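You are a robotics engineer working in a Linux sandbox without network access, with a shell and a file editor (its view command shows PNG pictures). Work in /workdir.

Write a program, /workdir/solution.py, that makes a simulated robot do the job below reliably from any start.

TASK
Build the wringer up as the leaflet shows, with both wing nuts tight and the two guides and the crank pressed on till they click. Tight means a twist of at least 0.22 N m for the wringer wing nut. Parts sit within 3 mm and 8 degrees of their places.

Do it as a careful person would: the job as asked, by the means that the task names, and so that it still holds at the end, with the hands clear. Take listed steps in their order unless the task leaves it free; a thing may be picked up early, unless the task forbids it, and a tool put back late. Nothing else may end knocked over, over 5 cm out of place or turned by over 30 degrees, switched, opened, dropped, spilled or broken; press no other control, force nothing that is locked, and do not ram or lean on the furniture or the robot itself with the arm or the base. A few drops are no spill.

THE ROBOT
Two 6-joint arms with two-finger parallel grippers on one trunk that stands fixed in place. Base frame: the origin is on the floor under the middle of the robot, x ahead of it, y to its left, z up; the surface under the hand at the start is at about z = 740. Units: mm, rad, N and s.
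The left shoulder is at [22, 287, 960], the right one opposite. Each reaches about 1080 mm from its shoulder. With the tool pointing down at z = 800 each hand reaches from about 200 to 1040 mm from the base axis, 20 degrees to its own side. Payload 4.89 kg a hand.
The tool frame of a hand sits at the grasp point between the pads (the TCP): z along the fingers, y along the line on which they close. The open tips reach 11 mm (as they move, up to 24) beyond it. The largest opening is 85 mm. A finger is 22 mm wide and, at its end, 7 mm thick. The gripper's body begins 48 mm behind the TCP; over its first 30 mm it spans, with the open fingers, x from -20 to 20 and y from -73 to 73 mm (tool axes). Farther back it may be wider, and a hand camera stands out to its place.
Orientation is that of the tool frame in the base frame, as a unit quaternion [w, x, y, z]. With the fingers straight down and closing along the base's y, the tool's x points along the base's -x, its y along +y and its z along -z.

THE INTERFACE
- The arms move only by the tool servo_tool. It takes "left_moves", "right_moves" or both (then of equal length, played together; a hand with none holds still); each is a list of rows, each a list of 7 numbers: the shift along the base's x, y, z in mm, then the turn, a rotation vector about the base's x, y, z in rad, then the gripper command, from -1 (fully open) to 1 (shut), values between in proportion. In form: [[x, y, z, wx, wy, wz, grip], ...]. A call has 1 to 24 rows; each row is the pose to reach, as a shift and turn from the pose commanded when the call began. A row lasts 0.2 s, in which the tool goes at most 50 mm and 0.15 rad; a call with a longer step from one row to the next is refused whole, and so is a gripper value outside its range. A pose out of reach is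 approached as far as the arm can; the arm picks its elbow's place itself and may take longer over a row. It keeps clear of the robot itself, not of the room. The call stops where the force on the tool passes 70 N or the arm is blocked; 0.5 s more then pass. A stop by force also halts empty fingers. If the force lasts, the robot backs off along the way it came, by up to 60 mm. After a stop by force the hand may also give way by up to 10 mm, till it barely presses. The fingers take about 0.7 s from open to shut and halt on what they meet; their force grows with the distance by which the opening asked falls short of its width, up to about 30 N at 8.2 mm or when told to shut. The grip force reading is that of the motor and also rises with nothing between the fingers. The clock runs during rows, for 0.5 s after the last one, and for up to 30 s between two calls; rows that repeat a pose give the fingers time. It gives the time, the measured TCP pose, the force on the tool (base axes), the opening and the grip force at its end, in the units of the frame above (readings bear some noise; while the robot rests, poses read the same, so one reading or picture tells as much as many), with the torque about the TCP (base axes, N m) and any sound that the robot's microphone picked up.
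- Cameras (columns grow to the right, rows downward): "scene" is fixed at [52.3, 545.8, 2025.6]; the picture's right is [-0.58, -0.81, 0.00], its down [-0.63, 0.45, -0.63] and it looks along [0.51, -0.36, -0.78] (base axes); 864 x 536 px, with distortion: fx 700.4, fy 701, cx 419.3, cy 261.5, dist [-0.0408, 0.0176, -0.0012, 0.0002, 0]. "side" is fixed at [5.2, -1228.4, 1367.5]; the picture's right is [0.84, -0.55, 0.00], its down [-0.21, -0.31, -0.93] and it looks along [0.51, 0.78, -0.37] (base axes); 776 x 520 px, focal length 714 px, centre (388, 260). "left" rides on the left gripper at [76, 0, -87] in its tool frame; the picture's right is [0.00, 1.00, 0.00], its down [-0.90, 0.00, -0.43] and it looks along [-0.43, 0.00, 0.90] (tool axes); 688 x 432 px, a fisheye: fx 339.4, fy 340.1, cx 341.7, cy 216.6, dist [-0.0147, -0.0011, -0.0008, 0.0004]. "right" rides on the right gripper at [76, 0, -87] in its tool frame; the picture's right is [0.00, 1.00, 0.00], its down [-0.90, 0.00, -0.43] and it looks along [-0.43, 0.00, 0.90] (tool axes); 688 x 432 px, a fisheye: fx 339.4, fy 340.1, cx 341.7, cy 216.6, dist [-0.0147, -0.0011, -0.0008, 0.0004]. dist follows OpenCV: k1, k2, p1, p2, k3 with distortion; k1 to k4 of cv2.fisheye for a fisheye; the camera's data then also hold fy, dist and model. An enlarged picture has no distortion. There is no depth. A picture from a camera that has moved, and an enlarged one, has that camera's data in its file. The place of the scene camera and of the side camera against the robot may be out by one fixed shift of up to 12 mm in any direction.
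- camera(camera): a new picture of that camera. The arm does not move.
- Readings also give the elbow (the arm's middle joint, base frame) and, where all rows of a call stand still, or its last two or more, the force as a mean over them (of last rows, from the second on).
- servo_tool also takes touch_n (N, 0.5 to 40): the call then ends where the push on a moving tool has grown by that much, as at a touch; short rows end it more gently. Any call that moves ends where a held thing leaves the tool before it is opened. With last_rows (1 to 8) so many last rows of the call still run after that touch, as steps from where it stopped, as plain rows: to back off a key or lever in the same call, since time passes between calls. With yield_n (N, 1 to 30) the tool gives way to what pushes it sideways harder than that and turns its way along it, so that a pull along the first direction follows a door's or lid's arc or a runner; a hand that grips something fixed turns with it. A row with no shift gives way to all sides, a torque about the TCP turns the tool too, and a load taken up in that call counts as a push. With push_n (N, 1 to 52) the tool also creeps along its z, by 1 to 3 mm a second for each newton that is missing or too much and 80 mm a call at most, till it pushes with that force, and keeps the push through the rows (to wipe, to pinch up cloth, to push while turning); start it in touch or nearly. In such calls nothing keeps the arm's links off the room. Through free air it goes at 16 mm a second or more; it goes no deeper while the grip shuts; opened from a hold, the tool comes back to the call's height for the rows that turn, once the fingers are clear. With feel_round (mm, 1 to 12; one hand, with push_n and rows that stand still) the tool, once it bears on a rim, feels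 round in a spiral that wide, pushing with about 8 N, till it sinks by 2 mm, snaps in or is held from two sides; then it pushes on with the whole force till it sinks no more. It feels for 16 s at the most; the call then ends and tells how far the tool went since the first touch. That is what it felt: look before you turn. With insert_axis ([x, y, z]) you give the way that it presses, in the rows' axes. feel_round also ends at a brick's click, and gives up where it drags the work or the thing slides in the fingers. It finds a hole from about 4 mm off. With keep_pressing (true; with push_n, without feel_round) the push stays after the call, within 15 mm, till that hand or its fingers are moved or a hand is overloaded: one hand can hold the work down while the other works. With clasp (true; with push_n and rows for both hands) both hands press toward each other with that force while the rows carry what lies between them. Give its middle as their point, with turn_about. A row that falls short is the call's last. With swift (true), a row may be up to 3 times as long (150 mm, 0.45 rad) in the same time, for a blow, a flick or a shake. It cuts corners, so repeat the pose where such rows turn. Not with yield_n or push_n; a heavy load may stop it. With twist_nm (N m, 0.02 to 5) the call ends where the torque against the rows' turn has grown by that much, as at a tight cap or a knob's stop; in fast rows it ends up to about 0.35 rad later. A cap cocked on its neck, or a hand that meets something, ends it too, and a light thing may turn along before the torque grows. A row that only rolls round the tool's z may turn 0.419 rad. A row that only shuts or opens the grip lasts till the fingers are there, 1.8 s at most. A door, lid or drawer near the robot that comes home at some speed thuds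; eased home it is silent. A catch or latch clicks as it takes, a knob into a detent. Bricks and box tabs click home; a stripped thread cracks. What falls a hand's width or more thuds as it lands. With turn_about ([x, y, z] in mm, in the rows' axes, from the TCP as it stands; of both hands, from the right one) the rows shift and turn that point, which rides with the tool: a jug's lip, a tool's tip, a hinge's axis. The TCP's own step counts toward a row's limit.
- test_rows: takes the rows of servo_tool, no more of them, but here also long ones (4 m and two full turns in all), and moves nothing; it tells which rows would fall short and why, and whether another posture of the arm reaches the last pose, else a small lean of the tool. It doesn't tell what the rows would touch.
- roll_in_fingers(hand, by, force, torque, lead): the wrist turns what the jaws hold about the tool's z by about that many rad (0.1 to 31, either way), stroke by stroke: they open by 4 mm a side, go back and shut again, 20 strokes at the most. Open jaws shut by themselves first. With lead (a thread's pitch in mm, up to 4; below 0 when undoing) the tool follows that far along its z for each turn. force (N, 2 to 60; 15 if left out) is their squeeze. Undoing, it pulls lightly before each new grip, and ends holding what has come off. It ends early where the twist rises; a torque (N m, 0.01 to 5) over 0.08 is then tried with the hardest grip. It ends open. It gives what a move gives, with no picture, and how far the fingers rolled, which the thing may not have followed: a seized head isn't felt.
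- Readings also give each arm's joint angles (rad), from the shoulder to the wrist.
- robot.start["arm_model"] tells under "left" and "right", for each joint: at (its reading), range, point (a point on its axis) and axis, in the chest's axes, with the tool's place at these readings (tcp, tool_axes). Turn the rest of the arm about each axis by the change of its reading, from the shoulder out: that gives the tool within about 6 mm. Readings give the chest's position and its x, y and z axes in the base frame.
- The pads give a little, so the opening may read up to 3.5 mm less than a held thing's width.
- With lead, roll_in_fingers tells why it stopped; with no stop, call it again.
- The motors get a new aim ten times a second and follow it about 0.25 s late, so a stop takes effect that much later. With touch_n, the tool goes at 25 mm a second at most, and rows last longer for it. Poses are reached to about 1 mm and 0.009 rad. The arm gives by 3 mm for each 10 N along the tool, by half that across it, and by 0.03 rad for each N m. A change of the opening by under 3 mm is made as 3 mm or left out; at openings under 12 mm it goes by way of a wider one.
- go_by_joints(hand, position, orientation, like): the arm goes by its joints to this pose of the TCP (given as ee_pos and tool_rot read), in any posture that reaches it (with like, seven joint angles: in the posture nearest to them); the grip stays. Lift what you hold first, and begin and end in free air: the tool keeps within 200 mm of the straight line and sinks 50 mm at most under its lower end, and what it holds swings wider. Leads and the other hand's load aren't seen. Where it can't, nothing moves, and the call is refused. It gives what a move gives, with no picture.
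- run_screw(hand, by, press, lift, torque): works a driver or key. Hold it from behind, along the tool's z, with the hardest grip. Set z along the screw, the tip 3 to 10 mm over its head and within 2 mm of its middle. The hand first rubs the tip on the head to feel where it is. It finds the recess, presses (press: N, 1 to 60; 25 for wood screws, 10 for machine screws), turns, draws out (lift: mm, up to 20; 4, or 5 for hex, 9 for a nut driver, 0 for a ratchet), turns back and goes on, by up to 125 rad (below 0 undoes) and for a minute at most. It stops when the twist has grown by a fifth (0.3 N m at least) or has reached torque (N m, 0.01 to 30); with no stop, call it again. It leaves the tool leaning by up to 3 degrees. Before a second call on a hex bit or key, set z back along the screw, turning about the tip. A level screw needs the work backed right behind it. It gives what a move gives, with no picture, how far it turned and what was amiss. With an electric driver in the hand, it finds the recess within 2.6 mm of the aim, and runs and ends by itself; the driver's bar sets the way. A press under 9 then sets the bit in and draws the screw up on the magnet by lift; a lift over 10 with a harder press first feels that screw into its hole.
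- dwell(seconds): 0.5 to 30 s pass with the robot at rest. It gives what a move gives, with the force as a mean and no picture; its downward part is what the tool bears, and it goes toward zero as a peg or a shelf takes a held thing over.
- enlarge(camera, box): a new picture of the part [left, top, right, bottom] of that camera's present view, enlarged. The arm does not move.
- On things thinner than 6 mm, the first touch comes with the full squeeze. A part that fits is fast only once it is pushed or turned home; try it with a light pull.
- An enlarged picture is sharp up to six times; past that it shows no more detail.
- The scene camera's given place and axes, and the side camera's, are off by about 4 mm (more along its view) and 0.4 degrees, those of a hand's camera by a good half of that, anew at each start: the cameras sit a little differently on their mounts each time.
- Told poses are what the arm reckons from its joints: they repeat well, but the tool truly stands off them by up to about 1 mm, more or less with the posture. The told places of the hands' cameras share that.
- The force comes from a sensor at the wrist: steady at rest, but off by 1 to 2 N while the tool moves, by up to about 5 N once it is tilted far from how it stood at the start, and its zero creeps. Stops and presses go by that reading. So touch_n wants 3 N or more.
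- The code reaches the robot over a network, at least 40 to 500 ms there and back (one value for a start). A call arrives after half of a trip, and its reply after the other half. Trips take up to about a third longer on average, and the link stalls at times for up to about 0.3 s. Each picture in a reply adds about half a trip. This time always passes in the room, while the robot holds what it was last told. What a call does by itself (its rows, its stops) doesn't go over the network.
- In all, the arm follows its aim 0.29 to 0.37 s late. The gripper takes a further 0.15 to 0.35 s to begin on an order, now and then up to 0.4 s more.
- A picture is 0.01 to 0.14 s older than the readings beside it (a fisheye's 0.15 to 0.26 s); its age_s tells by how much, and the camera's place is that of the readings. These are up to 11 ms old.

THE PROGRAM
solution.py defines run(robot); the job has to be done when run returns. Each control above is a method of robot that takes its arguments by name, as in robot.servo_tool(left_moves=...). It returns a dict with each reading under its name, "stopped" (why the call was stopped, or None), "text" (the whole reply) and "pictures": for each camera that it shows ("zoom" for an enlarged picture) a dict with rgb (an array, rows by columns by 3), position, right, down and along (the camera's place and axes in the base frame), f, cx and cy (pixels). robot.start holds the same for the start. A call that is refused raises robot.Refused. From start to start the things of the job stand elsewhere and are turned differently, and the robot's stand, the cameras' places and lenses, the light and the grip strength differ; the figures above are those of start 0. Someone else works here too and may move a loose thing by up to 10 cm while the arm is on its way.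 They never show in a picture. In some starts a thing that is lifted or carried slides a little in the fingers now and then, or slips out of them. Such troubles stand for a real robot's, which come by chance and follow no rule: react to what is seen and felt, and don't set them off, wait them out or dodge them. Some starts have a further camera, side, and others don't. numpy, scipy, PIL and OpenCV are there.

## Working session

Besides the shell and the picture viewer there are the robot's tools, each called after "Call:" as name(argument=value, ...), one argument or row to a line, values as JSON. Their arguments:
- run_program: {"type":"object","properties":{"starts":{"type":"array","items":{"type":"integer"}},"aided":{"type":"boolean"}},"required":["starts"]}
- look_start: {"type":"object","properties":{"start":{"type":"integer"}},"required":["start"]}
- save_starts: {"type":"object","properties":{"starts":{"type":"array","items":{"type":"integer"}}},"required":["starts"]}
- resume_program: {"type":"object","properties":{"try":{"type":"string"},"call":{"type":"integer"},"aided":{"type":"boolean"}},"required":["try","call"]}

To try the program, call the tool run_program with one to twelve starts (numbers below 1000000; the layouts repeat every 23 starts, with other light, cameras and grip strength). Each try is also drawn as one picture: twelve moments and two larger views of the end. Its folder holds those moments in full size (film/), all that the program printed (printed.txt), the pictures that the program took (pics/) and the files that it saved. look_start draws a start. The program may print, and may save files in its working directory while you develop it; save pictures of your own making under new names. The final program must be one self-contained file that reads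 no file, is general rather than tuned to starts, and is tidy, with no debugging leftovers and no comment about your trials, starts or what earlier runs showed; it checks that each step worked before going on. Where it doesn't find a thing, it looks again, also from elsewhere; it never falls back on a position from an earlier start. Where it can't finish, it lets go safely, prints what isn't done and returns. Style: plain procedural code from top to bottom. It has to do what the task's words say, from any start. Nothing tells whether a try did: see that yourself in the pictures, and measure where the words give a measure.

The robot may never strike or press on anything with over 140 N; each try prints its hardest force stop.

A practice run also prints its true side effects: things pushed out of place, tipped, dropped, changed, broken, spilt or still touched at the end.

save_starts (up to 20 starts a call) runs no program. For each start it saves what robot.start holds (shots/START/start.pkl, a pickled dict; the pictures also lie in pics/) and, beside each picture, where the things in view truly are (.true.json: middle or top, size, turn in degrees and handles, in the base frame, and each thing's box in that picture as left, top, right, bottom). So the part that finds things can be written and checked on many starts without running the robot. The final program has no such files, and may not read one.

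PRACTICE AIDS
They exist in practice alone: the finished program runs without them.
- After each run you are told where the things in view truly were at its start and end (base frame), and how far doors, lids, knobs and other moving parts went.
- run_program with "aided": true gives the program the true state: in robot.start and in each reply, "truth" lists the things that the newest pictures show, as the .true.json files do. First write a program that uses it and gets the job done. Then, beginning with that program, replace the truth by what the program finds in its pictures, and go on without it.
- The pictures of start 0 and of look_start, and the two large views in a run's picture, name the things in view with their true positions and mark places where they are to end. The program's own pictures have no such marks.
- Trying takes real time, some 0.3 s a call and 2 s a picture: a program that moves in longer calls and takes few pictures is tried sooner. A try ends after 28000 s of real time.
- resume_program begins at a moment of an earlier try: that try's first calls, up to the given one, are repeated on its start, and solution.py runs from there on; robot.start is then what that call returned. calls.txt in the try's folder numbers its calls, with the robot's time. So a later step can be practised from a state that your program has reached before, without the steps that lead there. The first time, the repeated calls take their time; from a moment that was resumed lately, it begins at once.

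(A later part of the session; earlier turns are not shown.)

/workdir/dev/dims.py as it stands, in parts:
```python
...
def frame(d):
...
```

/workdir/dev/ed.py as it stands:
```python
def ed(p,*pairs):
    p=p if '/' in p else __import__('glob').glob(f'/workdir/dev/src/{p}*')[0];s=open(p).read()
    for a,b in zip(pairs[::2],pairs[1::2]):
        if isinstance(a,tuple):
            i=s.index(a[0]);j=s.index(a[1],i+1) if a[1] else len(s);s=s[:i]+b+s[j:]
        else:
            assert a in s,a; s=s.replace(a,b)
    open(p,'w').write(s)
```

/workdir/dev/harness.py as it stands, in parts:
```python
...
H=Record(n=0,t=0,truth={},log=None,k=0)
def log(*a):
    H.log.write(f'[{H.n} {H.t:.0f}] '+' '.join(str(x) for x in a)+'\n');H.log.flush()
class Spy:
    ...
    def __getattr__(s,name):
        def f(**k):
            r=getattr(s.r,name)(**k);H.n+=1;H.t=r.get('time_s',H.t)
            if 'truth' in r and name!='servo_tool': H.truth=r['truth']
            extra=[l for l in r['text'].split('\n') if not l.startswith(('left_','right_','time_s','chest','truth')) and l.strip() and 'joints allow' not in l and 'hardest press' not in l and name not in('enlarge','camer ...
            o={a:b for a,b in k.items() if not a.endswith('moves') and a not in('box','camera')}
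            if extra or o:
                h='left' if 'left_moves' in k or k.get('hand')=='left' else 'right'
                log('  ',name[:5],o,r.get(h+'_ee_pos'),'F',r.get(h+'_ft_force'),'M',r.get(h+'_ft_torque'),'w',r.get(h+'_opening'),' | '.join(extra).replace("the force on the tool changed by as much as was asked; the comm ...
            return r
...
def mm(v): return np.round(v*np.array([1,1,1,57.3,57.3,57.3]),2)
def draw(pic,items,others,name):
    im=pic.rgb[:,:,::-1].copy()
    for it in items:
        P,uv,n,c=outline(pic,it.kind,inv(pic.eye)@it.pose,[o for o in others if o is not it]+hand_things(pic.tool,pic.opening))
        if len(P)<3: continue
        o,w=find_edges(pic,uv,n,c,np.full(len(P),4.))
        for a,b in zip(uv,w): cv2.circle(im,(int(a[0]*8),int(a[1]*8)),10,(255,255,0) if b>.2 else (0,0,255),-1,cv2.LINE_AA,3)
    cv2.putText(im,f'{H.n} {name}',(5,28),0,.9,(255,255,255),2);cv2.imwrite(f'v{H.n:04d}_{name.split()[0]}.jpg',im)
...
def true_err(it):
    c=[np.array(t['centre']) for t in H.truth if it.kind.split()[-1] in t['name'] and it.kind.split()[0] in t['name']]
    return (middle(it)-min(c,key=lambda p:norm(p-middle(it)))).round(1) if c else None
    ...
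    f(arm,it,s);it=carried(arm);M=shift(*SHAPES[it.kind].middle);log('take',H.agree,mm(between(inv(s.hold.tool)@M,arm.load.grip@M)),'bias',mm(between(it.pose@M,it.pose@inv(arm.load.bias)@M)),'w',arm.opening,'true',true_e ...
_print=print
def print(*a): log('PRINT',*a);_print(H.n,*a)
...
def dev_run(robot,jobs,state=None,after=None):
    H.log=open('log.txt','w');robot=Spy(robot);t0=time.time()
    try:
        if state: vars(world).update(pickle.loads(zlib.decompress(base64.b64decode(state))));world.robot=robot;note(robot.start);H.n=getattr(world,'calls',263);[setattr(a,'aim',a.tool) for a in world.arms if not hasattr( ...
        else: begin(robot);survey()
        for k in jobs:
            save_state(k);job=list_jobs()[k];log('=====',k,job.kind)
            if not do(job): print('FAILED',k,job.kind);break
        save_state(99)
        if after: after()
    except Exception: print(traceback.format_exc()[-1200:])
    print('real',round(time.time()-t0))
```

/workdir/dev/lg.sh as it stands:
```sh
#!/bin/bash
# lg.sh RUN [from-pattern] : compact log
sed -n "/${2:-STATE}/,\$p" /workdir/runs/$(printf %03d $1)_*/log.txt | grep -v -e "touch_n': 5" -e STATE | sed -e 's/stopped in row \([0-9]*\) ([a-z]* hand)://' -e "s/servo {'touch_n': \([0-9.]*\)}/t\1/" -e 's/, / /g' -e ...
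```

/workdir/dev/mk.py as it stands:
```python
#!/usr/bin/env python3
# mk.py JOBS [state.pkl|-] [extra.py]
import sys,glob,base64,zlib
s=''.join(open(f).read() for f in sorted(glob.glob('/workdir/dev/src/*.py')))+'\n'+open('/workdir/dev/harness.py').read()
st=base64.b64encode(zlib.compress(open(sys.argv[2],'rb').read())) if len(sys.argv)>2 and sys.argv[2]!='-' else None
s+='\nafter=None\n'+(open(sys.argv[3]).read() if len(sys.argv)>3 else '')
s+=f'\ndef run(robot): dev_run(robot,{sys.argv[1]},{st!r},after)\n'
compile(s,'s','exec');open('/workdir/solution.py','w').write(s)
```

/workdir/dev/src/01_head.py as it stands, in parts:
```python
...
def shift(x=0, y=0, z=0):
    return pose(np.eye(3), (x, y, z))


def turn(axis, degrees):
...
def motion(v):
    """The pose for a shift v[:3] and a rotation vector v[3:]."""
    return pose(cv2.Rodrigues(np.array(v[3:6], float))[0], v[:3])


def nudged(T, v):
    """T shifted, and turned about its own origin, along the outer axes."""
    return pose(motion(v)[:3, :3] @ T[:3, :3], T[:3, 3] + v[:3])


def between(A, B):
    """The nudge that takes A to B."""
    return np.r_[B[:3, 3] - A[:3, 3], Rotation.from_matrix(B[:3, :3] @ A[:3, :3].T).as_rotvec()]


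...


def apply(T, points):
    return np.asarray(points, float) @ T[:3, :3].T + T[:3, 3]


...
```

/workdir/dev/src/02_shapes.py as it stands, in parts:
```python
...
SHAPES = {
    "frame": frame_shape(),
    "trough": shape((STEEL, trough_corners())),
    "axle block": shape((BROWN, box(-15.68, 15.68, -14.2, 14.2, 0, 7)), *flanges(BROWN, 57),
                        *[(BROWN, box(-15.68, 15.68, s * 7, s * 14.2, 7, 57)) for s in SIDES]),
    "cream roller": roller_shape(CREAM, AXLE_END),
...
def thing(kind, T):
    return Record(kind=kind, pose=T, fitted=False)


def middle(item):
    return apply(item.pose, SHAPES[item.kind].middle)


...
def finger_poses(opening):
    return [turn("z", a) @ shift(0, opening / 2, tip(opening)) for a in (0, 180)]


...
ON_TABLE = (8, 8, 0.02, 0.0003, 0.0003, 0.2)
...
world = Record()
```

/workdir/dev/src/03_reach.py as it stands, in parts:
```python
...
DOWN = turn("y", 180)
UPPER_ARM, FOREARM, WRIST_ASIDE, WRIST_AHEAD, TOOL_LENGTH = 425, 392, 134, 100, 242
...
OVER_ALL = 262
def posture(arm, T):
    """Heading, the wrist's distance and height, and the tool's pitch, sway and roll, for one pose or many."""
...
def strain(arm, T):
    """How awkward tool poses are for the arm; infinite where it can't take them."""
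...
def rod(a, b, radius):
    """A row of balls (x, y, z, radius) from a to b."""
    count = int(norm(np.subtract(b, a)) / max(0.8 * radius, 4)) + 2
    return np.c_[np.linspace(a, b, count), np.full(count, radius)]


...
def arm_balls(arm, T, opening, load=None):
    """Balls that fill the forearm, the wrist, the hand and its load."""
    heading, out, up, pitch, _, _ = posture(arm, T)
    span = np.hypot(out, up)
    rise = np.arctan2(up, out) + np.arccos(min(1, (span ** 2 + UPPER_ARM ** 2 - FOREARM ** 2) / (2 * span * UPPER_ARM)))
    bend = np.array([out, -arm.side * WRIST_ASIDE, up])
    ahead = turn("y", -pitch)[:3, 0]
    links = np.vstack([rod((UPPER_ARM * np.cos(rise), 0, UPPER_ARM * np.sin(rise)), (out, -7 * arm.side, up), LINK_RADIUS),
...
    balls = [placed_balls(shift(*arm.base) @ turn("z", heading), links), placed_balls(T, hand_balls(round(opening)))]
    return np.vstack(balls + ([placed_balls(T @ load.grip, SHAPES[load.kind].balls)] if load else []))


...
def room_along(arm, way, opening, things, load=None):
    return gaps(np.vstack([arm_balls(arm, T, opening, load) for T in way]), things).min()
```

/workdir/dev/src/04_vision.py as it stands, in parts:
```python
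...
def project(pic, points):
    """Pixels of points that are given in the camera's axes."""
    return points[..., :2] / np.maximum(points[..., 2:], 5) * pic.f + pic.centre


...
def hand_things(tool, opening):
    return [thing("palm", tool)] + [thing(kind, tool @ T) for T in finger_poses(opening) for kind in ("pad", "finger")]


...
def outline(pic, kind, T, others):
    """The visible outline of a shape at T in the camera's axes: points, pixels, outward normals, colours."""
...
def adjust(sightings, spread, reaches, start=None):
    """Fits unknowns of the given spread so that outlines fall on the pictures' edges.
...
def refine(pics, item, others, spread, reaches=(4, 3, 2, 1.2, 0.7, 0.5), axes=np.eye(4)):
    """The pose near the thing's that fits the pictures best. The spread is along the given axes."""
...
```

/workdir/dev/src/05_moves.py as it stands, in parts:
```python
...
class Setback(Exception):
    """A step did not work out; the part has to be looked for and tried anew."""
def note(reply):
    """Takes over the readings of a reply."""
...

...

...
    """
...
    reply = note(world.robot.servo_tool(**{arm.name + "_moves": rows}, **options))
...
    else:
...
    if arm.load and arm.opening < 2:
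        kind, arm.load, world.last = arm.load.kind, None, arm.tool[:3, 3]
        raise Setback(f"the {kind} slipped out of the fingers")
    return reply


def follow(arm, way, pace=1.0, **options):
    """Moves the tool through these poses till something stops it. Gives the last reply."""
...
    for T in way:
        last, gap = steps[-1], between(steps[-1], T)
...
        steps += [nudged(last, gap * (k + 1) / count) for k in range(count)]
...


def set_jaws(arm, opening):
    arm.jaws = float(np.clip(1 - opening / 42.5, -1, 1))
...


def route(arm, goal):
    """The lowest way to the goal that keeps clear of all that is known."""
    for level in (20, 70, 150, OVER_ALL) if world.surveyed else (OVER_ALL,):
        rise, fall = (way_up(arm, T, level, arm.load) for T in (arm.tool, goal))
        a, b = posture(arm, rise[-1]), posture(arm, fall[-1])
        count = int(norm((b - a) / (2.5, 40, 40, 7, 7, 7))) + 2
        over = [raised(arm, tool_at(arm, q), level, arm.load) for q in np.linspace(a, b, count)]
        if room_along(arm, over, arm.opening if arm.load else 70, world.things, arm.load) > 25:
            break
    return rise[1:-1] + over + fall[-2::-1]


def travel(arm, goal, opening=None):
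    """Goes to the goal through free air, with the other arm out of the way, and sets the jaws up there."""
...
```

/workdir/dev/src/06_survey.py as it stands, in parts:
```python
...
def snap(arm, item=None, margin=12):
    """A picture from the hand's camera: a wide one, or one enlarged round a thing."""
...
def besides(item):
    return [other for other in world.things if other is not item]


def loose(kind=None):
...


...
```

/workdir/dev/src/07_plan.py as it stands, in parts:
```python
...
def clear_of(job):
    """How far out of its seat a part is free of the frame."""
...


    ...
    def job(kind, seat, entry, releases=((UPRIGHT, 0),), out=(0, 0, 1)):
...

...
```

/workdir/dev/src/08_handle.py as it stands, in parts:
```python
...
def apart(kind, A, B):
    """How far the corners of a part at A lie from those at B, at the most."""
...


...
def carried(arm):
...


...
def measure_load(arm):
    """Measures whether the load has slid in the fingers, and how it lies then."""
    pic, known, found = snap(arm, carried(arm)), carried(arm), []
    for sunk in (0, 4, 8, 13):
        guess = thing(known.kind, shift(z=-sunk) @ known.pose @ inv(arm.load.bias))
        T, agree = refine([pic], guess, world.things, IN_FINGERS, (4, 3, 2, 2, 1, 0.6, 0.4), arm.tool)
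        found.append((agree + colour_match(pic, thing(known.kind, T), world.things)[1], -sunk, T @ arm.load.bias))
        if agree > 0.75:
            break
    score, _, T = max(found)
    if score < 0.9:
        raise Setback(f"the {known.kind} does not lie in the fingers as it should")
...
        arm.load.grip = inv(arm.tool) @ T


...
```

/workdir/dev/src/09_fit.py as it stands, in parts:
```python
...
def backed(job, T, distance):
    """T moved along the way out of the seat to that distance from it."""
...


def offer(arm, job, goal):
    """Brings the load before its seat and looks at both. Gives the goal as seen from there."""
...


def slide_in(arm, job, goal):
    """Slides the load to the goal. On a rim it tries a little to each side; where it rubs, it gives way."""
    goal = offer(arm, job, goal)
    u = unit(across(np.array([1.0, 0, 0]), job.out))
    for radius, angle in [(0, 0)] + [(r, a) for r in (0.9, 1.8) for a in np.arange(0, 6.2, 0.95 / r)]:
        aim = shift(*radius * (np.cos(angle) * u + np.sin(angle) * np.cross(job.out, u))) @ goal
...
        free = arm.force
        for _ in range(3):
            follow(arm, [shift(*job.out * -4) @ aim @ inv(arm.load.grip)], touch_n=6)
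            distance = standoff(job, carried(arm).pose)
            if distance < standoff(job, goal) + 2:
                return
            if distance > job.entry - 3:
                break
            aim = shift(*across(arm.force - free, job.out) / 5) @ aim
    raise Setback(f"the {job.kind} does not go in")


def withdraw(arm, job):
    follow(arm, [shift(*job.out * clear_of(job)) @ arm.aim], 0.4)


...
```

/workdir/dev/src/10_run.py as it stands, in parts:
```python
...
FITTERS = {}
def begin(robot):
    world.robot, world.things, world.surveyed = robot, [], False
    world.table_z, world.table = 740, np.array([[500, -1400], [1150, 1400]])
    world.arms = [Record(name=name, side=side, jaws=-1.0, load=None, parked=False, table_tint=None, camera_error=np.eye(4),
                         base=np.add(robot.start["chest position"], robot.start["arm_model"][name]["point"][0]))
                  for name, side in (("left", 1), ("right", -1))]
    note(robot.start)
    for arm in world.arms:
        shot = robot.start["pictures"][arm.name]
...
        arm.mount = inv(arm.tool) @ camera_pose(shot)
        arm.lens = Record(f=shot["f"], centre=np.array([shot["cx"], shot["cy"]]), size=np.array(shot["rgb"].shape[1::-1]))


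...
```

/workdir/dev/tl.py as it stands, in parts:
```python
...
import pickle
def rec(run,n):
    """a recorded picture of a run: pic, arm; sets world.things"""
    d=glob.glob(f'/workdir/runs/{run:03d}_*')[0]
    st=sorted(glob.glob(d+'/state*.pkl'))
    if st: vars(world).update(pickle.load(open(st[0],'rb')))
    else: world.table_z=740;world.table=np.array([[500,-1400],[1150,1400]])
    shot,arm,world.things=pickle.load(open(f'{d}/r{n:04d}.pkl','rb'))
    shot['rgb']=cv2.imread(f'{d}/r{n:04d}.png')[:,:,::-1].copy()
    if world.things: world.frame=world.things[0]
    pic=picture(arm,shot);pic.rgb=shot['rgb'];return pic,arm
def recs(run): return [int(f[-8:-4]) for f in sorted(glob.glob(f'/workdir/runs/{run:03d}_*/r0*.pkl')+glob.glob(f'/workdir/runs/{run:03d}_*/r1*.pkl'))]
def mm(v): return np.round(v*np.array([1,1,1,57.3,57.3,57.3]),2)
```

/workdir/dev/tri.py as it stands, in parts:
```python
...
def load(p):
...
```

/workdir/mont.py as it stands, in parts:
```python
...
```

```bash
cd /workdir/dev; python3 - <<'E'
from ed import ed
ed('03','(out, -7 * arm.side, up), 43)','(out, -7 * arm.side, up), LINK_RADIUS)',
 '''rod((out, 15 * arm.side, up), bend, 42), rod(bend - 22 * ahead, bend + WRIST_AHEAD * ahead, 42)])''',
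 '''rod((out, 10 * arm.side, up), bend, LINK_RADIUS),
                       rod(bend - 15 * ahead, bend + WRIST_AHEAD * ahead, LINK_RADIUS)])''',
 'STRETCH = 813','STRETCH, LINK_RADIUS = 813, 63')
ed('05',('def play(','def route('),'''def play(arm, poses, bearing=False, **options):
    """Plays poses as rows, and keeps track of the pose that is commanded.

    The tool only stands near that pose, and is held off it while it bears on something.
    """
    rows = [[*map(float, between(arm.aim, T)), arm.jaws] for T in poses]
    reply = note(world.robot.servo_tool(**{arm.name + "_moves": rows}, **options))
    if "row's line" in (reply["stopped"] or ""):
        passed = [nudged(A, between(A, B) * share) for A, B in zip([arm.aim] + poses, poses)
                  for share in np.linspace(0, 1, 200 // len(poses))]
        arm.aim = min(passed, key=lambda T: remoteness(T, arm.tool))
    elif reply["stopped"] or "push_n" in options:
        arm.aim = arm.tool
    else:
        trust = 0 if bearing else 0.15 if remoteness(poses[-1], arm.tool) < 2.2 else 1
        arm.aim = nudged(poses[-1], trust * between(poses[-1], arm.tool))
    if arm.load and arm.opening < 2:
        kind, arm.load, world.last = arm.load.kind, None, arm.tool[:3, 3]
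        raise Setback(f"the {kind} slipped out of the fingers")
    return reply


def follow(arm, way, pace=1.0, **options):
    """Moves the tool through these poses till something stops it. Gives the last reply."""
    steps = [arm.aim]
    for T in way:
        last, gap = steps[-1], between(steps[-1], T)
        count = int(max(norm(gap[:3]) / 46, norm(gap[3:]) / 0.135) / pace) + 1
        steps += [nudged(last, gap * (k + 1) / count) for k in range(count)]
    reply = play(arm, steps[1:23], **options)
    return follow(arm, steps[23:], pace, **options) if steps[23:] and not reply["stopped"] else reply


def set_jaws(arm, opening):
    arm.jaws = float(np.clip(1 - opening / 42.5, -1, 1))
    return play(arm, [arm.aim], True)


''')
ed('01','def apply(','''def remoteness(A, B):
    """How far two poses are apart, for points some 100 mm from their origins."""
    return norm(between(A, B) * (1, 1, 1, 100, 100, 100))


def apply(''')
ed('10','        shot = robot.start["pictures"][arm.name]\n','        shot = robot.start["pictures"][arm.name]\n        arm.aim = arm.tool\n')
ed('08','''    if apart(known.kind, T, known.pose) > 1:
        arm.load.grip = inv(arm.tool) @ T
''','''    points, uv, normal, _ = outline(pic, known.kind, inv(pic.eye) @ T, hand_things(pic.tool, pic.opening))
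    before = apply(inv(pic.eye) @ known.pose, points)
    if np.percentile(abs(((project(pic, before) - uv) * normal).sum(1)) * before[:, 2] / pic.f, 95) > 0.7:
        arm.load.grip = inv(arm.tool) @ T
''')
ed('09','''        settle(arm, backed(job, aim, job.entry + 2.5) @ inv(arm.load.grip), 0.3, SHAPES[job.kind].radius)
''','''        follow(arm, [backed(job, aim, job.entry + 3) @ inv(arm.load.grip)], 0.5)
''','[shift(*job.out * clear_of(job)) @ arm.tool]','[shift(*job.out * clear_of(job)) @ arm.aim]')
ed('/workdir/dev/harness.py',('def settle(','_print=print'),'',"H.n=getattr(world,'calls',263)","H.n=getattr(world,'calls',263);[setattr(a,'aim',a.tool) for a in world.arms if not hasattr(a,'aim')]",
 "'joints allow' not in l","'joints allow' not in l and 'hardest press' not in l")
E
cat > e6.py <<'E'
def nut_test(arm,job,goal):
    goal=offer(arm,job,goal)
    def rep(s):
        M=inv(job.seat)@carried(arm).pose;log(s,M[:3,3],'aim',mm(between(arm.aim,arm.tool)))
    follow(arm,[backed(job,goal,13)@inv(arm.load.grip)]);rep('over')
    draw(snap(arm,carried(arm),25),[carried(arm),world.frame],world.things,'n over')
    follow(arm,[backed(job,goal,0)@inv(arm.load.grip)],0.03,touch_n=4);rep('touch')
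    draw(snap(arm,carried(arm),25),[carried(arm),world.frame],world.things,'n touch');log(true_err(carried(arm)),[t for t in H.truth if 'nut' in t['name']])
FITTERS['wing nut']=nut_test
E
./mk.py '[11]' ../runs/012_start29/state99.pkl e6.py
```

```text
(no output)
```

Call:
resume_program(
  try="012_start29",
  call=341,
  aided=true,
)

```text
start 29: the program ran to its end; ended at 620 s after 35 calls; force stops 0; side effects: wringer nut0 is still touched; picture: runs/013_start29/film.png
truly, at the start (base frame, mm): drip trough middle [680.0, -243.0, 752.0], turned 77.0 degrees; forked axle block middle [777.0, -521.0, 768.0], turned -89.0 degrees; forked axle block middle [968.0, -372.0, 768.0], turned 151.0 degrees; cream driven roller middle [658.0, 166.0, 766.0], turned 180.0 degrees; red top roller middle [732.0, 180.0, 766.0], turned 0.0 degrees; pale pressure block middle [775.0, -677.0, 760.0], turned -87.0 degrees; pale pressure block middle [637.0, -436.0, 760.0], turned -150.0 degrees; steel coil spring middle [965.0, -441.0, 756.0], turned -156.0 degrees; steel coil spring middle [650.0, -377.0, 756.0], turned -159.0 degrees; green top yoke middle [836.0, 155.0, 746.0], turned -93.0 degrees; beech feed board middle [939.0, 178.0, 746.0], turned 104.0 degrees; wringer wing nut middle [700.0, -619.0, 748.0], turned -132.0 degrees; wringer wing nut middle [864.0, -563.0, 748.0], turned 25.0 degrees; black cloth guide middle [698.0, -421.0, 751.0], turned -29.0 degrees; black cloth guide middle [935.0, -497.0, 751.0], turned -149.0 degrees; wringer crank middle [858.0, -402.0, 753.0], turned 16.0 degrees
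truly, at the end (base frame, mm): drip trough middle [850.0, -150.0, 764.0], turned 90.0 degrees; forked axle block middle [850.0, -30.0, 849.0], turned -90.0 degrees; forked axle block middle [851.0, -270.0, 849.0], turned 90.0 degrees; cream driven roller middle [851.0, -163.0, 835.0], turned -180.0 degrees; red top roller middle [851.0, -150.0, 875.0], turned 0.0 degrees; pale pressure block middle [851.0, -31.0, 901.0], turned -90.0 degrees; pale pressure block middle [851.0, -269.0, 901.0], turned -90.0 degrees; steel coil spring middle [850.0, -268.0, 926.0], turned -158.0 degrees; steel coil spring middle [660.0, -381.0, 756.0], turned -153.0 degrees; green top yoke middle [836.0, 155.0, 746.0], turned -94.0 degrees; beech feed board middle [939.0, 178.0, 746.0], turned 104.0 degrees; wringer wing nut middle [871.0, -269.0, 975.0], turned -90.0 degrees; wringer wing nut middle [864.0, -563.0, 748.0], turned 25.0 degrees; black cloth guide middle [698.0, -421.0, 751.0], turned -29.0 degrees; black cloth guide middle [935.0, -497.0, 751.0], turned -149.0 degrees; wringer crank middle [858.0, -402.0, 753.0], turned 16.0 degrees
376 real 75
```

```bash
cd /workdir; dev/lg.sh 13 STATE 360 | head -64; python3 mont.py pics/m1.png 4 400 $(ls runs/013_start29/v*.jpg | head -16)
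```

```text
[341 0] ===== 11 wing nut
[341 0] PICK wing nut [700. -618. 748.] right 2.8 [[29.0 -8.0 -14.0] [-47.0 -42.0 32.0] [0.0 0.0 67.0] [0.0 0.0 -1.0]]
[345 564] measure wing nut 0.95 [1. 1.] [-0.26 -0.48 0. 0. 0. -0.15] true [0.2 0.7 -0.2]
[347 570] measure wing nut 0.87 [1. 0.95] [0.88 -0.95 0. -0. -0. -0.02] true [1.1 -0.3 -0.2]
[350 572] take 0.75 [-1.97 0.2 0.95 0.05 -0. 0.02] bias [-1.59 1.35 1.06 -0.93 -1.35 -0.06] w 33.9 true [2.8 -1.3 -0.2]
[354 583] load wing nut 0.8 [1. 0.94] [0.29 -1.24 -1.01 -0.06 0.3 0.03] w 33.9 F [1.3 3. 4.5] true [0.2 -0.2 -2.6]
[355 586] t3 [652.7 -126.3 761.6] F [0.8 3.0 4.1] M [0.17 -0.04 -0.15] w 33.9 TOUCH
[356 588] let go wing nut [-199.34 5.65 -0.6] tilt [0.2 -0.1]
[358 590] measure wing nut 0.85 [1. 0.83] [0.4 1.24 0. 0. -0. -0.03] true [0.4 1.2 0.4]
[358 590] PICK wing nut [650. -144. 749.] right 0.1 [[0.0 0.0 67.0] [0.0 0.0 -1.0]]
[362 598] measure wing nut 0.87 [1. 0.93] [-0.29 0.13 0. -0. 0. -0.16] true [0.1 1.4 0.4]
[364 603] measure wing nut 0.82 [1. 1.] [0.13 0.51 0. -0. 0. 0.12] true [0.3 1.9 0.4]
[367 606] take 0.82 [0.37 -0.84 -0.12 -0.09 0. 0.03] bias [-0. -0.04 0.07 -1.57 0.36 0.06] w 33.6 true [0.3 1.6 -0.6]
[371 617] load wing nut 0.81 [1. 0.99] [-0.15 0.37 2.63 0.02 -0.38 -0.13] w 33.9 F [-0.3 0.2 0.] true [1.1 -0.4 0.8]
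[372 617] frame 0.55 [-0.53 -0.39 -0.61] [0. 0. 0.02]
[373 618] over [-0.75 -0.27 13.14] aim [-0.38 -0.1 0.11 -0.23 -0.07 -0.09]
[375 620] t4 [872.4 -268.5 996.4] F [0.1 -0.4 0.9] M [0.05 0.03 -0.01] w 33.9 TOUCH
[375 620] touch [-0.65 -0.37 10.64] aim [-0.3 -0.21 0.01 -0.24 -0.07 -0.09]
[376 620] [1.1 -0.1 0.9] [{'name': 'wringer wing nut' 'centre': [871.0 -269.0 975.0] 'size': [34.0 16.0 19.0] 'yaw': -90.0 'tilt': 0 'foot_top_z': [966.0 985.0]} {'name': 'wringer wing nut' 'centre': [864.0 -563.0 748.0] 'size': [34.0 16.0 19.0] 'yaw': 25.0 'tilt': 90 'foot_top_z': [740.0 756.0]}]
[376 620] PRINT real 75
```

View /workdir/pics/m1.png

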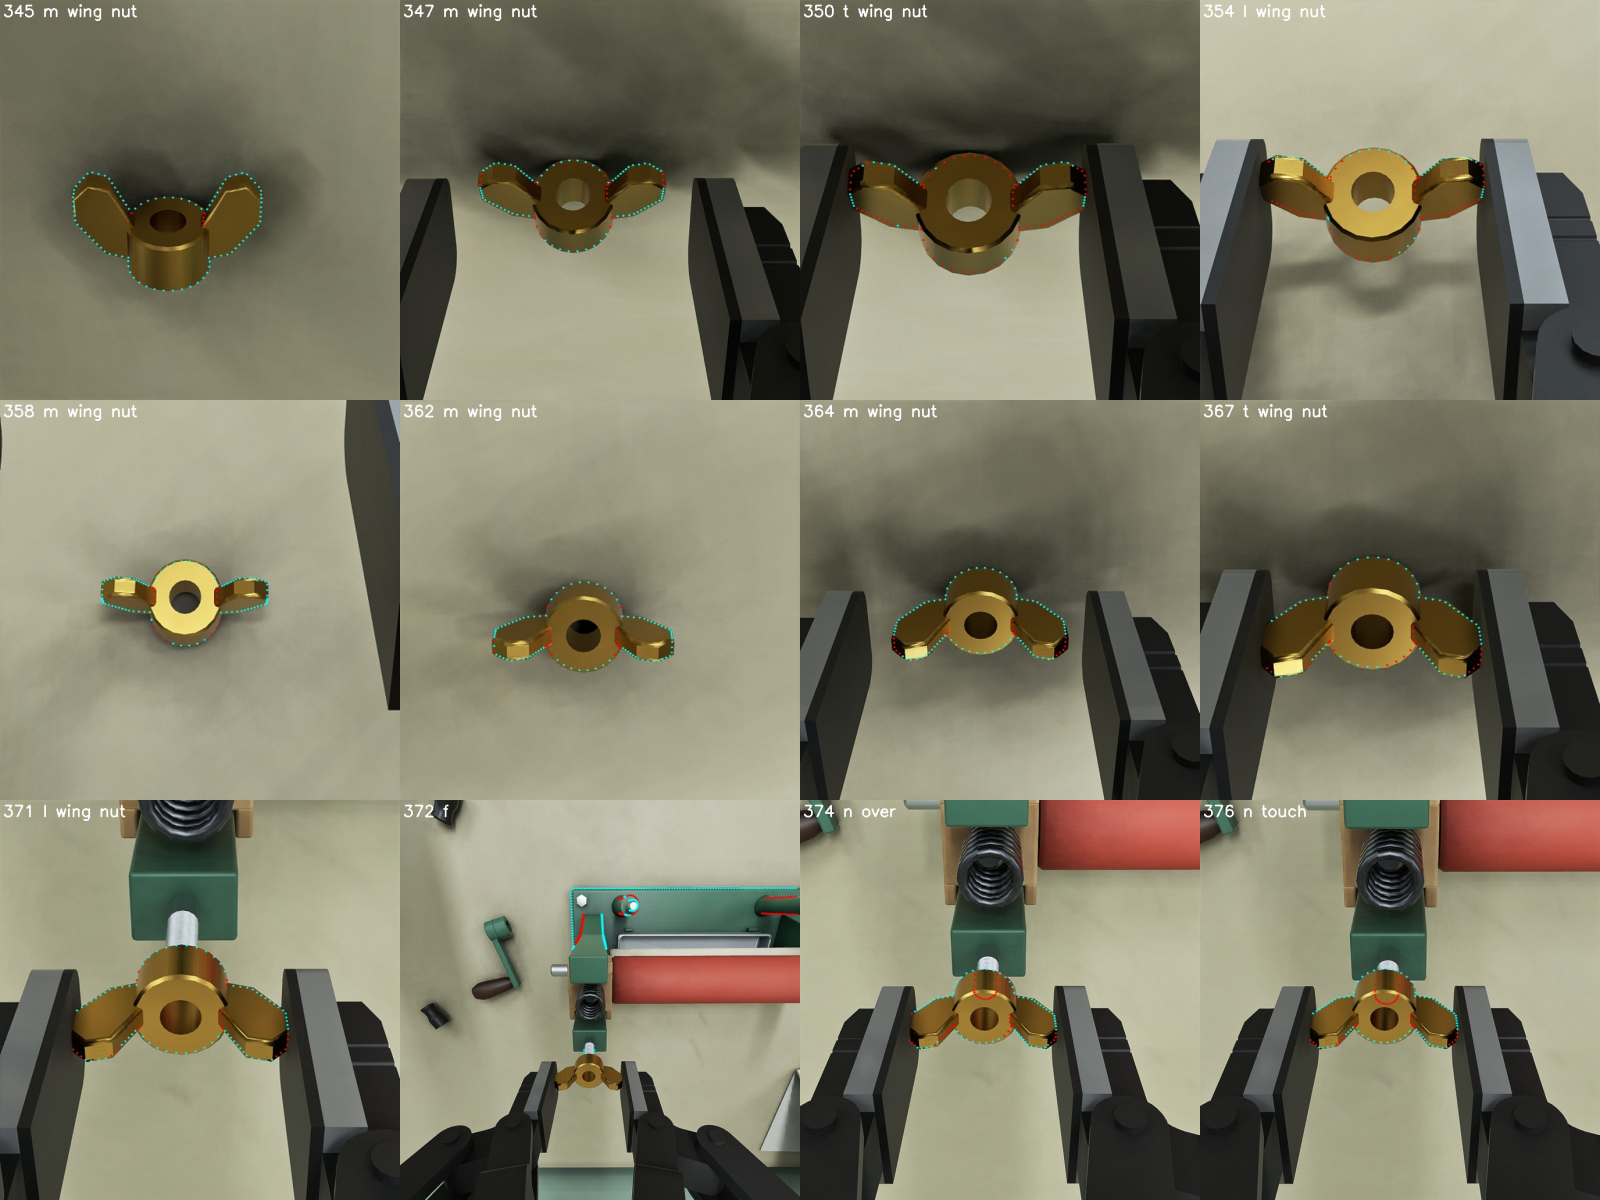

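```bash
cd /workdir/dev
cat > e7.py <<'E'
def after():
    tags={}
    def views(arm,p,item,name,margin,up):
        for roll in (-160,-80,0,80,160):
            h=posture(arm,shift(*p)@DOWN)[0]
            for pitch in (0,8,16,25):
                T=shift(*p)@turn('z',h)@turn('y',-pitch)@turn('z',roll)@DOWN@shift(0,0,-up)
                if strain(arm,T)<np.inf and room_along(arm,[T],85,world.things)>4: break
            else: continue
            travel(arm,T);snap(arm,item,margin);tags[H.n]=(arm.name,name,roll,pitch)
    arm=world.arms[1]
    for k in ('pressure block','spring','wing nut','guide'):
        it=min(loose(k),key=lambda t:norm(middle(t)-arm.base));views(arm,middle(it),it,k,12,45)
    for arm in world.arms[::-1]:
        p=apply(world.frame.pose,(-23,119,215));views(arm,p,thing('wing nut',shift(*p)@shift(z=-15)),'stud',25,35)
    json.dump(tags,open('tags.json','w'))
E
./mk.py '[]' - e7.py
```

```text
(no output)
```

Call:
run_program(
  starts=[29,0,10],
  aided=true,
)

```text
start 29: the program ran to its end; ended at 328 s after 165 calls; force stops 0; side effects: none; picture: runs/014_start29/film.png
truly, at the start (base frame, mm): drip trough middle [680.0, -243.0, 752.0], turned 77.0 degrees; forked axle block middle [777.0, -521.0, 768.0], turned -89.0 degrees; forked axle block middle [968.0, -372.0, 768.0], turned 151.0 degrees; cream driven roller middle [658.0, 166.0, 766.0], turned 180.0 degrees; red top roller middle [732.0, 180.0, 766.0], turned 0.0 degrees; pale pressure block middle [775.0, -677.0, 760.0], turned -87.0 degrees; pale pressure block middle [637.0, -436.0, 760.0], turned -150.0 degrees; steel coil spring middle [965.0, -441.0, 756.0], turned -156.0 degrees; steel coil spring middle [650.0, -377.0, 756.0],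 turned -159.0 degrees; green top yoke middle [836.0, 155.0, 746.0], turned -93.0 degrees; beech feed board middle [939.0, 178.0, 746.0], turned 104.0 degrees; wringer wing nut middle [700.0, -619.0, 748.0], turned -132.0 degrees; wringer wing nut middle [864.0, -563.0, 748.0], turned 25.0 degrees; black cloth guide middle [698.0, -421.0, 751.0], turned -29.0 degrees; black cloth guide middle [935.0, -497.0, 751.0], turned -149.0 degrees; wringer crank middle [858.0, -402.0, 753.0], turned 16.0 degrees
truly, at the end (base frame, mm): drip trough middle [680.0, -243.0, 752.0], turned 77.0 degrees; forked axle block middle [777.0, -521.0, 768.0], turned -89.0 degrees; forked axle block middle [968.0, -372.0, 768.0], turned 151.0 degrees; cream driven roller middle [658.0, 166.0, 766.0], turned 180.0 degrees; red top roller middle [732.0, 180.0, 766.0], turned 0.0 degrees; pale pressure block middle [775.0, -677.0, 760.0], turned -87.0 degrees; pale pressure block middle [614.0, -490.0, 760.0], turned -149.0 degrees; steel coil spring middle [965.0, -441.0, 756.0], turned -156.0 degrees; steel coil spring middle [650.0, -377.0, 756.0], turned -159.0 degrees; green top yoke middle [836.0, 155.0, 746.0], turned -93.0 degrees; beech feed board middle [939.0, 178.0, 746.0], turned 104.0 degrees; wringer wing nut middle [700.0, -619.0, 748.0], turned -132.0 degrees; wringer wing nut middle [864.0, -563.0, 748.0], turned 25.0 degrees; black cloth guide middle [698.0, -421.0, 751.0], turned -29.0 degrees; black cloth guide middle [935.0, -497.0, 751.0], turned -149.0 degrees; wringer crank middle [858.0, -402.0, 753.0], turned 16.0 degrees
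165 real 266

start 0: the program ran to its end; ended at 382 s after 161 calls; force stops 0; side effects: none; picture: runs/014_start0/film.png
truly, at the start (base frame, mm): drip trough middle [661.0, -141.0, 752.0], turned -128.0 degrees; forked axle block middle [623.0, -443.0, 768.0], turned -36.0 degrees; forked axle block middle [736.0, -375.0, 768.0], turned -90.0 degrees; cream driven roller middle [658.0, 216.0, 766.0], turned 180.0 degrees; red top roller middle [732.0, 230.0, 766.0], turned 0.0 degrees; pale pressure block middle [650.0, -588.0, 760.0], turned 0.0 degrees; pale pressure block middle [640.0, -296.0, 760.0], turned 146.0 degrees; steel coil spring middle [838.0, -505.0, 756.0], turned -66.0 degrees; steel coil spring middle [736.0, -609.0, 756.0], turned 119.0 degrees; green top yoke middle [855.0, 189.0, 746.0], turned -100.0 degrees; beech feed board middle [973.0, 87.0, 746.0], turned -90.0 degrees; wringer wing nut middle [721.0, -486.0, 748.0], turned -129.0 degrees; wringer wing nut middle [704.0, -268.0, 748.0], turned 29.0 degrees; black cloth guide middle [1088.0, -178.0, 751.0], turned 150.0 degrees; black cloth guide middle [871.0, -576.0, 751.0], turned 166.0 degrees; wringer crank middle [836.0, -311.0, 753.0], turned 17.0 degrees
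truly, at the end (base frame, mm): drip trough middle [661.0, -141.0, 752.0], turned -128.0 degrees; forked axle block middle [623.0, -443.0, 768.0], turned -36.0 degrees; forked axle block middle [736.0, -375.0, 768.0], turned -90.0 degrees; cream driven roller middle [658.0, 216.0, 766.0], turned 180.0 degrees; red top roller middle [732.0, 230.0, 766.0], turned 0.0 degrees; pale pressure block middle [650.0, -588.0, 760.0], turned 0.0 degrees; pale pressure block middle [640.0, -296.0, 760.0], turned 146.0 degrees; steel coil spring middle [838.0, -505.0, 756.0], turned -66.0 degrees; steel coil spring middle [736.0, -609.0, 756.0], turned 119.0 degrees; green top yoke middle [855.0, 189.0, 746.0], turned -100.0 degrees; beech feed board middle [973.0, 87.0, 746.0], turned -90.0 degrees; wringer wing nut middle [721.0, -486.0, 748.0], turned -129.0 degrees; wringer wing nut middle [704.0, -268.0, 748.0], turned 29.0 degrees; black cloth guide middle [1088.0, -178.0, 751.0], turned 150.0 degrees; black cloth guide middle [871.0, -576.0, 751.0], turned 166.0 degrees; wringer crank middle [836.0, -311.0, 753.0], turned 17.0 degrees
161 real 289

start 10: the program ran to its end; ended at 385 s after 162 calls; force stops 0; side effects: none; picture: runs/014_start10/film.png
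truly, at the start (base frame, mm): drip trough middle [644.0, 51.0, 752.0], turned -79.0 degrees; forked axle block middle [744.0, 54.0, 768.0], turned -175.0 degrees; forked axle block middle [684.0, -92.0, 768.0], turned 10.0 degrees; cream driven roller middle [658.0, 366.0, 766.0], turned 180.0 degrees; red top roller middle [732.0, 380.0, 766.0], turned 0.0 degrees; pale pressure block middle [932.0, 71.0, 760.0], turned 165.0 degrees; pale pressure block middle [750.0, -113.0, 760.0], turned 174.0 degrees; steel coil spring middle [680.0, -312.0, 756.0], turned 12.0 degrees; steel coil spring middle [766.0, -280.0, 756.0], turned 13.0 degrees; green top yoke middle [818.0, 370.0, 746.0], turned -90.0 degrees; beech feed board middle [922.0, 494.0, 746.0], turned -92.0 degrees; wringer wing nut middle [755.0, -53.0, 748.0], turned 51.0 degrees; wringer wing nut middle [1007.0, -174.0, 748.0], turned -160.0 degrees; black cloth guide middle [653.0, -185.0, 751.0], turned 29.0 degrees; black cloth guide middle [728.0, -358.0, 751.0], turned -46.0 degrees; wringer crank middle [893.0, -259.0, 753.0], turned 16.0 degrees
truly, at the end (base frame, mm): drip trough middle [644.0, 51.0, 752.0], turned -79.0 degrees; forked axle block middle [744.0, 54.0, 768.0], turned -175.0 degrees; forked axle block middle [684.0, -92.0, 768.0], turned 10.0 degrees; cream driven roller middle [658.0, 366.0, 766.0], turned 180.0 degrees; red top roller middle [732.0, 380.0, 766.0], turned 0.0 degrees; pale pressure block middle [932.0, 71.0, 760.0], turned 165.0 degrees; pale pressure block middle [750.0, -113.0, 760.0], turned 174.0 degrees; steel coil spring middle [680.0, -312.0, 756.0], turned 12.0 degrees; steel coil spring middle [766.0, -280.0, 756.0], turned 13.0 degrees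; green top yoke middle [818.0, 370.0, 746.0], turned -90.0 degrees; beech feed board middle [922.0, 494.0, 746.0], turned -92.0 degrees; wringer wing nut middle [755.0, -53.0, 748.0], turned 51.0 degrees; wringer wing nut middle [1007.0, -174.0, 748.0], turned -160.0 degrees; black cloth guide middle [653.0, -185.0, 751.0], turned 29.0 degrees; black cloth guide middle [728.0, -358.0, 751.0], turned -46.0 degrees; wringer crank middle [893.0, -259.0, 753.0], turned 16.0 degrees
162 real 287
```

```bash
cd /workdir/dev; python3 - <<'E'
from ed import ed
ed('/workdir/dev/tl.py',"d=glob.glob(f'/workdir/runs/{run:03d}_*')[0]","d=rundir(run)","def rec(run,n):","def rundir(run): return glob.glob(f'/workdir/runs/{run:03d}_*')[0] if isinstance(run,int) else f'/workdir/runs/{run[0]:03d}_start{run[1]}'\ndef rec(run,n):",
 ("def recs(","def mm("),"def recs(run): return [int(f[-8:-4]) for f in sorted(glob.glob(rundir(run)+'/r[0-9]*.pkl'))]\n")
E
cat > t4.py <<'E'
from tl import *
for s in (29,0,10):
    run=(14,s);tags=json.load(open(rundir(run)+'/tags.json'));print('START',s,[l.split('cal')[1][:75] for l in open(rundir(run)+'/log.txt') if ' cal ' in l])
    G={}
    for n,(a,k,roll,pitch) in tags.items():
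        pic,arm=rec(run,int(n))
        if k=='stud':
            T,ag=refine([pic],thing('frame',shift(z=740-arm.frame[2,3])@arm.frame),besides(world.frame),(3,3,.02,.0002,.0002,.0002),(2,1.5,1,.6,.4));p=apply(T,(-23,119,215))
        else:
            it=min(loose(k),key=lambda t:norm(middle(t)-arm.base));T,ag=refine([pic],it,besides(it),ON_TABLE,(6,4,3,2,1.2,.7,.5));p=middle(thing(k,T))
        if ag>.4: G.setdefault((a,k),[]).append((p,arm.tool[:3,:3],ag,pitch))
    for key,L in G.items():
        if len(L)<3: continue
        A=np.vstack([np.c_[np.eye(2),R[:2,:2]] for p,R,_,_ in L]);b=np.concatenate([p[:2] for p,*_ in L]);x=np.linalg.lstsq(A,b,rcond=None)[0]
        print(key,'pos',x[:2],'tool bias',x[2:],'rms',(A@x-b).std().round(2),np.round([l[2] for l in L],2),[l[3] for l in L])
E
python3 t4.py
```

```text
START 29 [' [ 4.5  -1.83 -0.4   0.1   0.02  0.09] [ 849.89 -149.41  740.34] 0.66 [ 580', ' [1.11 2.83 0.46 0.19 0.15 0.08] [ 850.24 -149.83  739.96] 0.68 [ 580. -835']
('right', 'spring') pos [ 649.94 -376.36] tool bias [-1.27  0.08] rms 0.19 [0.98 0.91 0.99 0.97 1.  ] [0, 0, 0, 0, 0]
('right', 'wing nut') pos [ 700.41 -618.15] tool bias [-1.15  0.03] rms 0.11 [0.89 0.92 0.91 0.92 0.91] [0, 0, 0, 0, 0]
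('right', 'guide') pos [ 698.34 -420.1 ] tool bias [-1.03  0.18] rms 0.11 [0.81 0.8  0.73 0.87 0.64] [0, 0, 0, 0, 0]
('right', 'stud') pos [827.13 -30.78] tool bias [-0.73  0.05] rms 0.34 [0.7  0.41 0.53 0.63 0.8 ] [0, 0, 0, 0, 0]
('left', 'stud') pos [827.27 -31.35] tool bias [-0.23 -0.25] rms 0.24 [0.78 0.5  0.73 0.67 0.7 ] [8, 8, 8, 8, 8]
START 0 [' [-0.15 -0.55  2.4  -0.15 -0.29 -0.18] [849.32 -98.52 740.78] 0.67 [ 575. -', ' [-0.67 -3.44 -0.56 -0.01 -0.1  -0.47] [850.13 -99.19 740.27] 0.69 [ 575. -']
('right', 'pressure block') pos [ 639.28 -295.  ] tool bias [-0.31  0.58] rms 0.07 [0.88 0.95 0.94 0.91 0.94] [0, 0, 0, 0, 0]
('right', 'spring') pos [ 735.9  -608.08] tool bias [-0.85  0.61] rms 0.11 [0.98 0.92 0.99 0.97 1.  ] [0, 0, 0, 0, 0]
('right', 'wing nut') pos [ 703.65 -267.04] tool bias [-0.35  0.5 ] rms 0.13 [0.92 0.92 0.87 0.9  0.88] [0, 0, 0, 0, 0]
('right', 'guide') pos [ 870.5  -574.72] tool bias [-0.65  0.52] rms 0.11 [0.83 1.   0.84 0.79 0.8 ] [0, 0, 0, 0, 0]
('right', 'stud') pos [826.43  20.23] tool bias [-0.18  0.43] rms 0.14 [0.56 0.5  0.76 0.62 0.72] [8, 8, 8, 8, 8]
('left', 'stud') pos [826.97  19.62] tool bias [ 0.01 -0.04] rms 0.09 [0.82 0.42 0.57 0.63 0.77] [0, 0, 0, 0, 0]
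START 10 [' [ 2.71 -0.35  2.44  0.18 -0.08 -0.24] [849.73  50.53 739.77] 0.69 [ 575. -', ' [ 1.17  1.53  3.46 -0.44 -0.19 -0.13] [850.77  50.14 739.78] 0.66 [ 575. -']
('right', 'pressure block') pos [ 749.98 -112.99] tool bias [-0.19  0.28] rms 0.11 [0.95 0.94 0.95 0.93] [8, 8, 0, 0]
('right', 'spring') pos [ 680.19 -311.46] tool bias [-0.42  0.4 ] rms 0.08 [0.97 0.96 1.   0.96 0.98] [0, 0, 0, 0, 0]
('right', 'guide') pos [ 653.49 -184.21] tool bias [-0.43  0.32] rms 0.11 [0.74 0.84 0.74 0.75 0.71] [0, 0, 0, 0, 0]
('right', 'stud') pos [826.83 169.  ] tool bias [0.41 0.39] rms 0.09 [0.67 0.55 0.81 0.48] [25, 25, 25, 25]
('left', 'stud') pos [827.86 169.07] tool bias [0.1  0.56] rms 0.15 [0.64 0.47 0.81 0.71 0.85] [0, 0, 0, 0, 0]
```

```bash
cd /workdir/dev; cat > t5.py <<'E'
from tl import *
import re
def cal(frame,views,finger_views,nu=(.3,.0005),zs=.3):
    sightings=[(pic,"frame",lambda x,pic=pic,k=12+6*k: inv(pic.told@motion(x[:6]+x[k:k+6]))@frame@motion(x[6:12]),hand_things(pic.tool,pic.opening)) for k,pic in enumerate(views)]
    sightings+=[(pic,"pad",lambda x,pic=pic,T=T: inv(pic.told@motion(x[:6]))@pic.tool@T,[thing("finger",pic.tool@T)]) for pic in finger_views for T in finger_poses(pic.opening)]
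    spread=[2]*3+[.004]*3+[10,10,zs,.0005,.0005,.05]+([nu[0]]*3+[nu[1]]*3)*len(views)
    x,a=adjust(sightings,spread,(8,5,4,3,2,1,.6,.4));return motion(x[:6]),frame@motion(x[6:12])
for s in (29,0,10):
    run=(14,s);tags=json.load(open(rundir(run)+'/tags.json'));print('START',s)
    P={n:rec(run,n)[0] for n in recs(run) if 16<n<=32};far=list(P.values())[:5];fing=list(P.values())[5:]
    near=[rec(run,int(n))[0] for n,t in tags.items() if t[:2]==['right','stud']]
    parts=[]
    for n,(a,k,roll,pitch) in tags.items():
        if k in('pressure block','wing nut','guide'): pic,arm=rec(run,int(n));parts.append((k,pic,min(loose(k),key=lambda t:norm(middle(t)-arm.base))))
    F=shift(z=740-arm.frame[2,3])@arm.frame
    for name,a in dict(fing=([],fing),far=(far,[]),near=(near,[]),both=(far+near,[]),both2=(far+near,[],(.1,.0002)),all=(far+near,fing,(.1,.0002))).items():
        E,T=cal(F,*a);G={}
        for k,pic,it in parts:
            pic.eye=pic.told@E;M,ag=refine([pic],it,[],ON_TABLE,(4,2,1.2,.7,.5))
            if ag>.5: G.setdefault(k,[]).append((middle(thing(k,M)),pic.tool[:3,:3]))
        out=[np.linalg.lstsq(np.vstack([np.c_[np.eye(2),R[:2,:2]] for p,R in L]),np.concatenate([p[:2] for p,R in L]),rcond=None)[0][2:] for L in G.values() if len(L)>2]
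        print(name,mm(between(np.eye(4),E)),T[:3,3],'bias',*out)
E
python3 t5.py
```

```text
START 29
fing [ 4.08 -1.72 -0.4   0.09  0.18  0.06] [ 849.89 -149.41  740.  ] bias [-1.32  0.06] [-1.15  0.22]
far [ 4.27 -2.87  0.12  0.03  0.03  0.1 ] [ 850.17 -149.29  739.91] bias [-0.11 -0.12] [0.02 0.02]
near [ 4.05 -2.75  0.22  0.04  0.12 -0.01] [ 850.62 -149.54  740.03] bias [-0.22 -0.08] [-0.08  0.05]
both [ 4.29 -2.86  0.24  0.03  0.04  0.15] [ 850.32 -149.43  739.86] bias [-0.11 -0.1 ] [0.02 0.03]
both2 [ 4.41 -2.82  0.32  0.05  0.01  0.2 ] [ 850.27 -149.38  739.81] bias [-0.09 -0.06] [0.04 0.07]
all [ 4.54 -2.29  0.1   0.11 -0.01  0.19] [ 850.17 -149.39  740.07] bias [-0.53  0.01] [-0.38  0.15]
START 0
fing [-0.48 -0.07  1.73  0.1  -0.11 -0.18] [849.32 -98.52 740.  ] bias [-0.01  0.7 ] [-0.2   0.62] [-0.49  0.62]
far [-0.89 -0.55  3.08 -0.13 -0.23 -0.17] [849.66 -98.42 740.4 ] bias [-0.26 -0.  ] [-0.24 -0.08] [-0.51 -0.05]
near [-0.87 -0.56  3.62 -0.11 -0.19 -0.18] [849.79 -98.56 740.08] bias [-0.16  0.11] [-0.09  0.03] [-0.35  0.07]
both [-0.83 -0.51  3.18 -0.13 -0.23 -0.15] [849.74 -98.47 740.4 ] bias [-0.3   0.05] [-0.26 -0.03] [-0.54  0.  ]
both2 [-0.69 -0.35  2.92 -0.12 -0.26 -0.1 ] [849.6  -98.45 740.67] bias [-0.46  0.09] [-0.45  0.01] [-0.72  0.04]
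all [-0.32 -0.42  2.9  -0.14 -0.31 -0.14] [849.63 -98.45 740.67] bias [-0.41  0.34] [-0.41  0.26] [-0.68  0.29]
START 10
fing [ 2.55 -0.53  2.41  0.07  0.03 -0.12] [849.73  50.53 740.  ] bias [-0.31  0.41] [-0.53  0.45]
far [ 2.13 -0.4   2.93  0.19 -0.04 -0.26] [849.9   50.65 739.47] bias [-0.09 -0.15] [-0.26 -0.11]
near [ 2.17 -0.24 -0.12  0.23  0.03  0.36] [847.77  49.82 740.  ] bias [ 0.09 -0.18] [-0.69 -0.21]
both [ 2.25 -0.32  2.93  0.19 -0.06 -0.22] [849.99  50.44 739.44] bias [-0.18 -0.09] [-0.35 -0.04]
both2 [ 2.37 -0.46  3.37  0.2  -0.08 -0.15] [850.06  50.59 738.99] bias [-0.   -0.03] [-0.1  0. ]
all [ 2.67 -0.33  3.25  0.21 -0.12 -0.18] [850.01  50.58 739.1 ] bias [-0.12  0.16] [-0.24  0.2 ]
```

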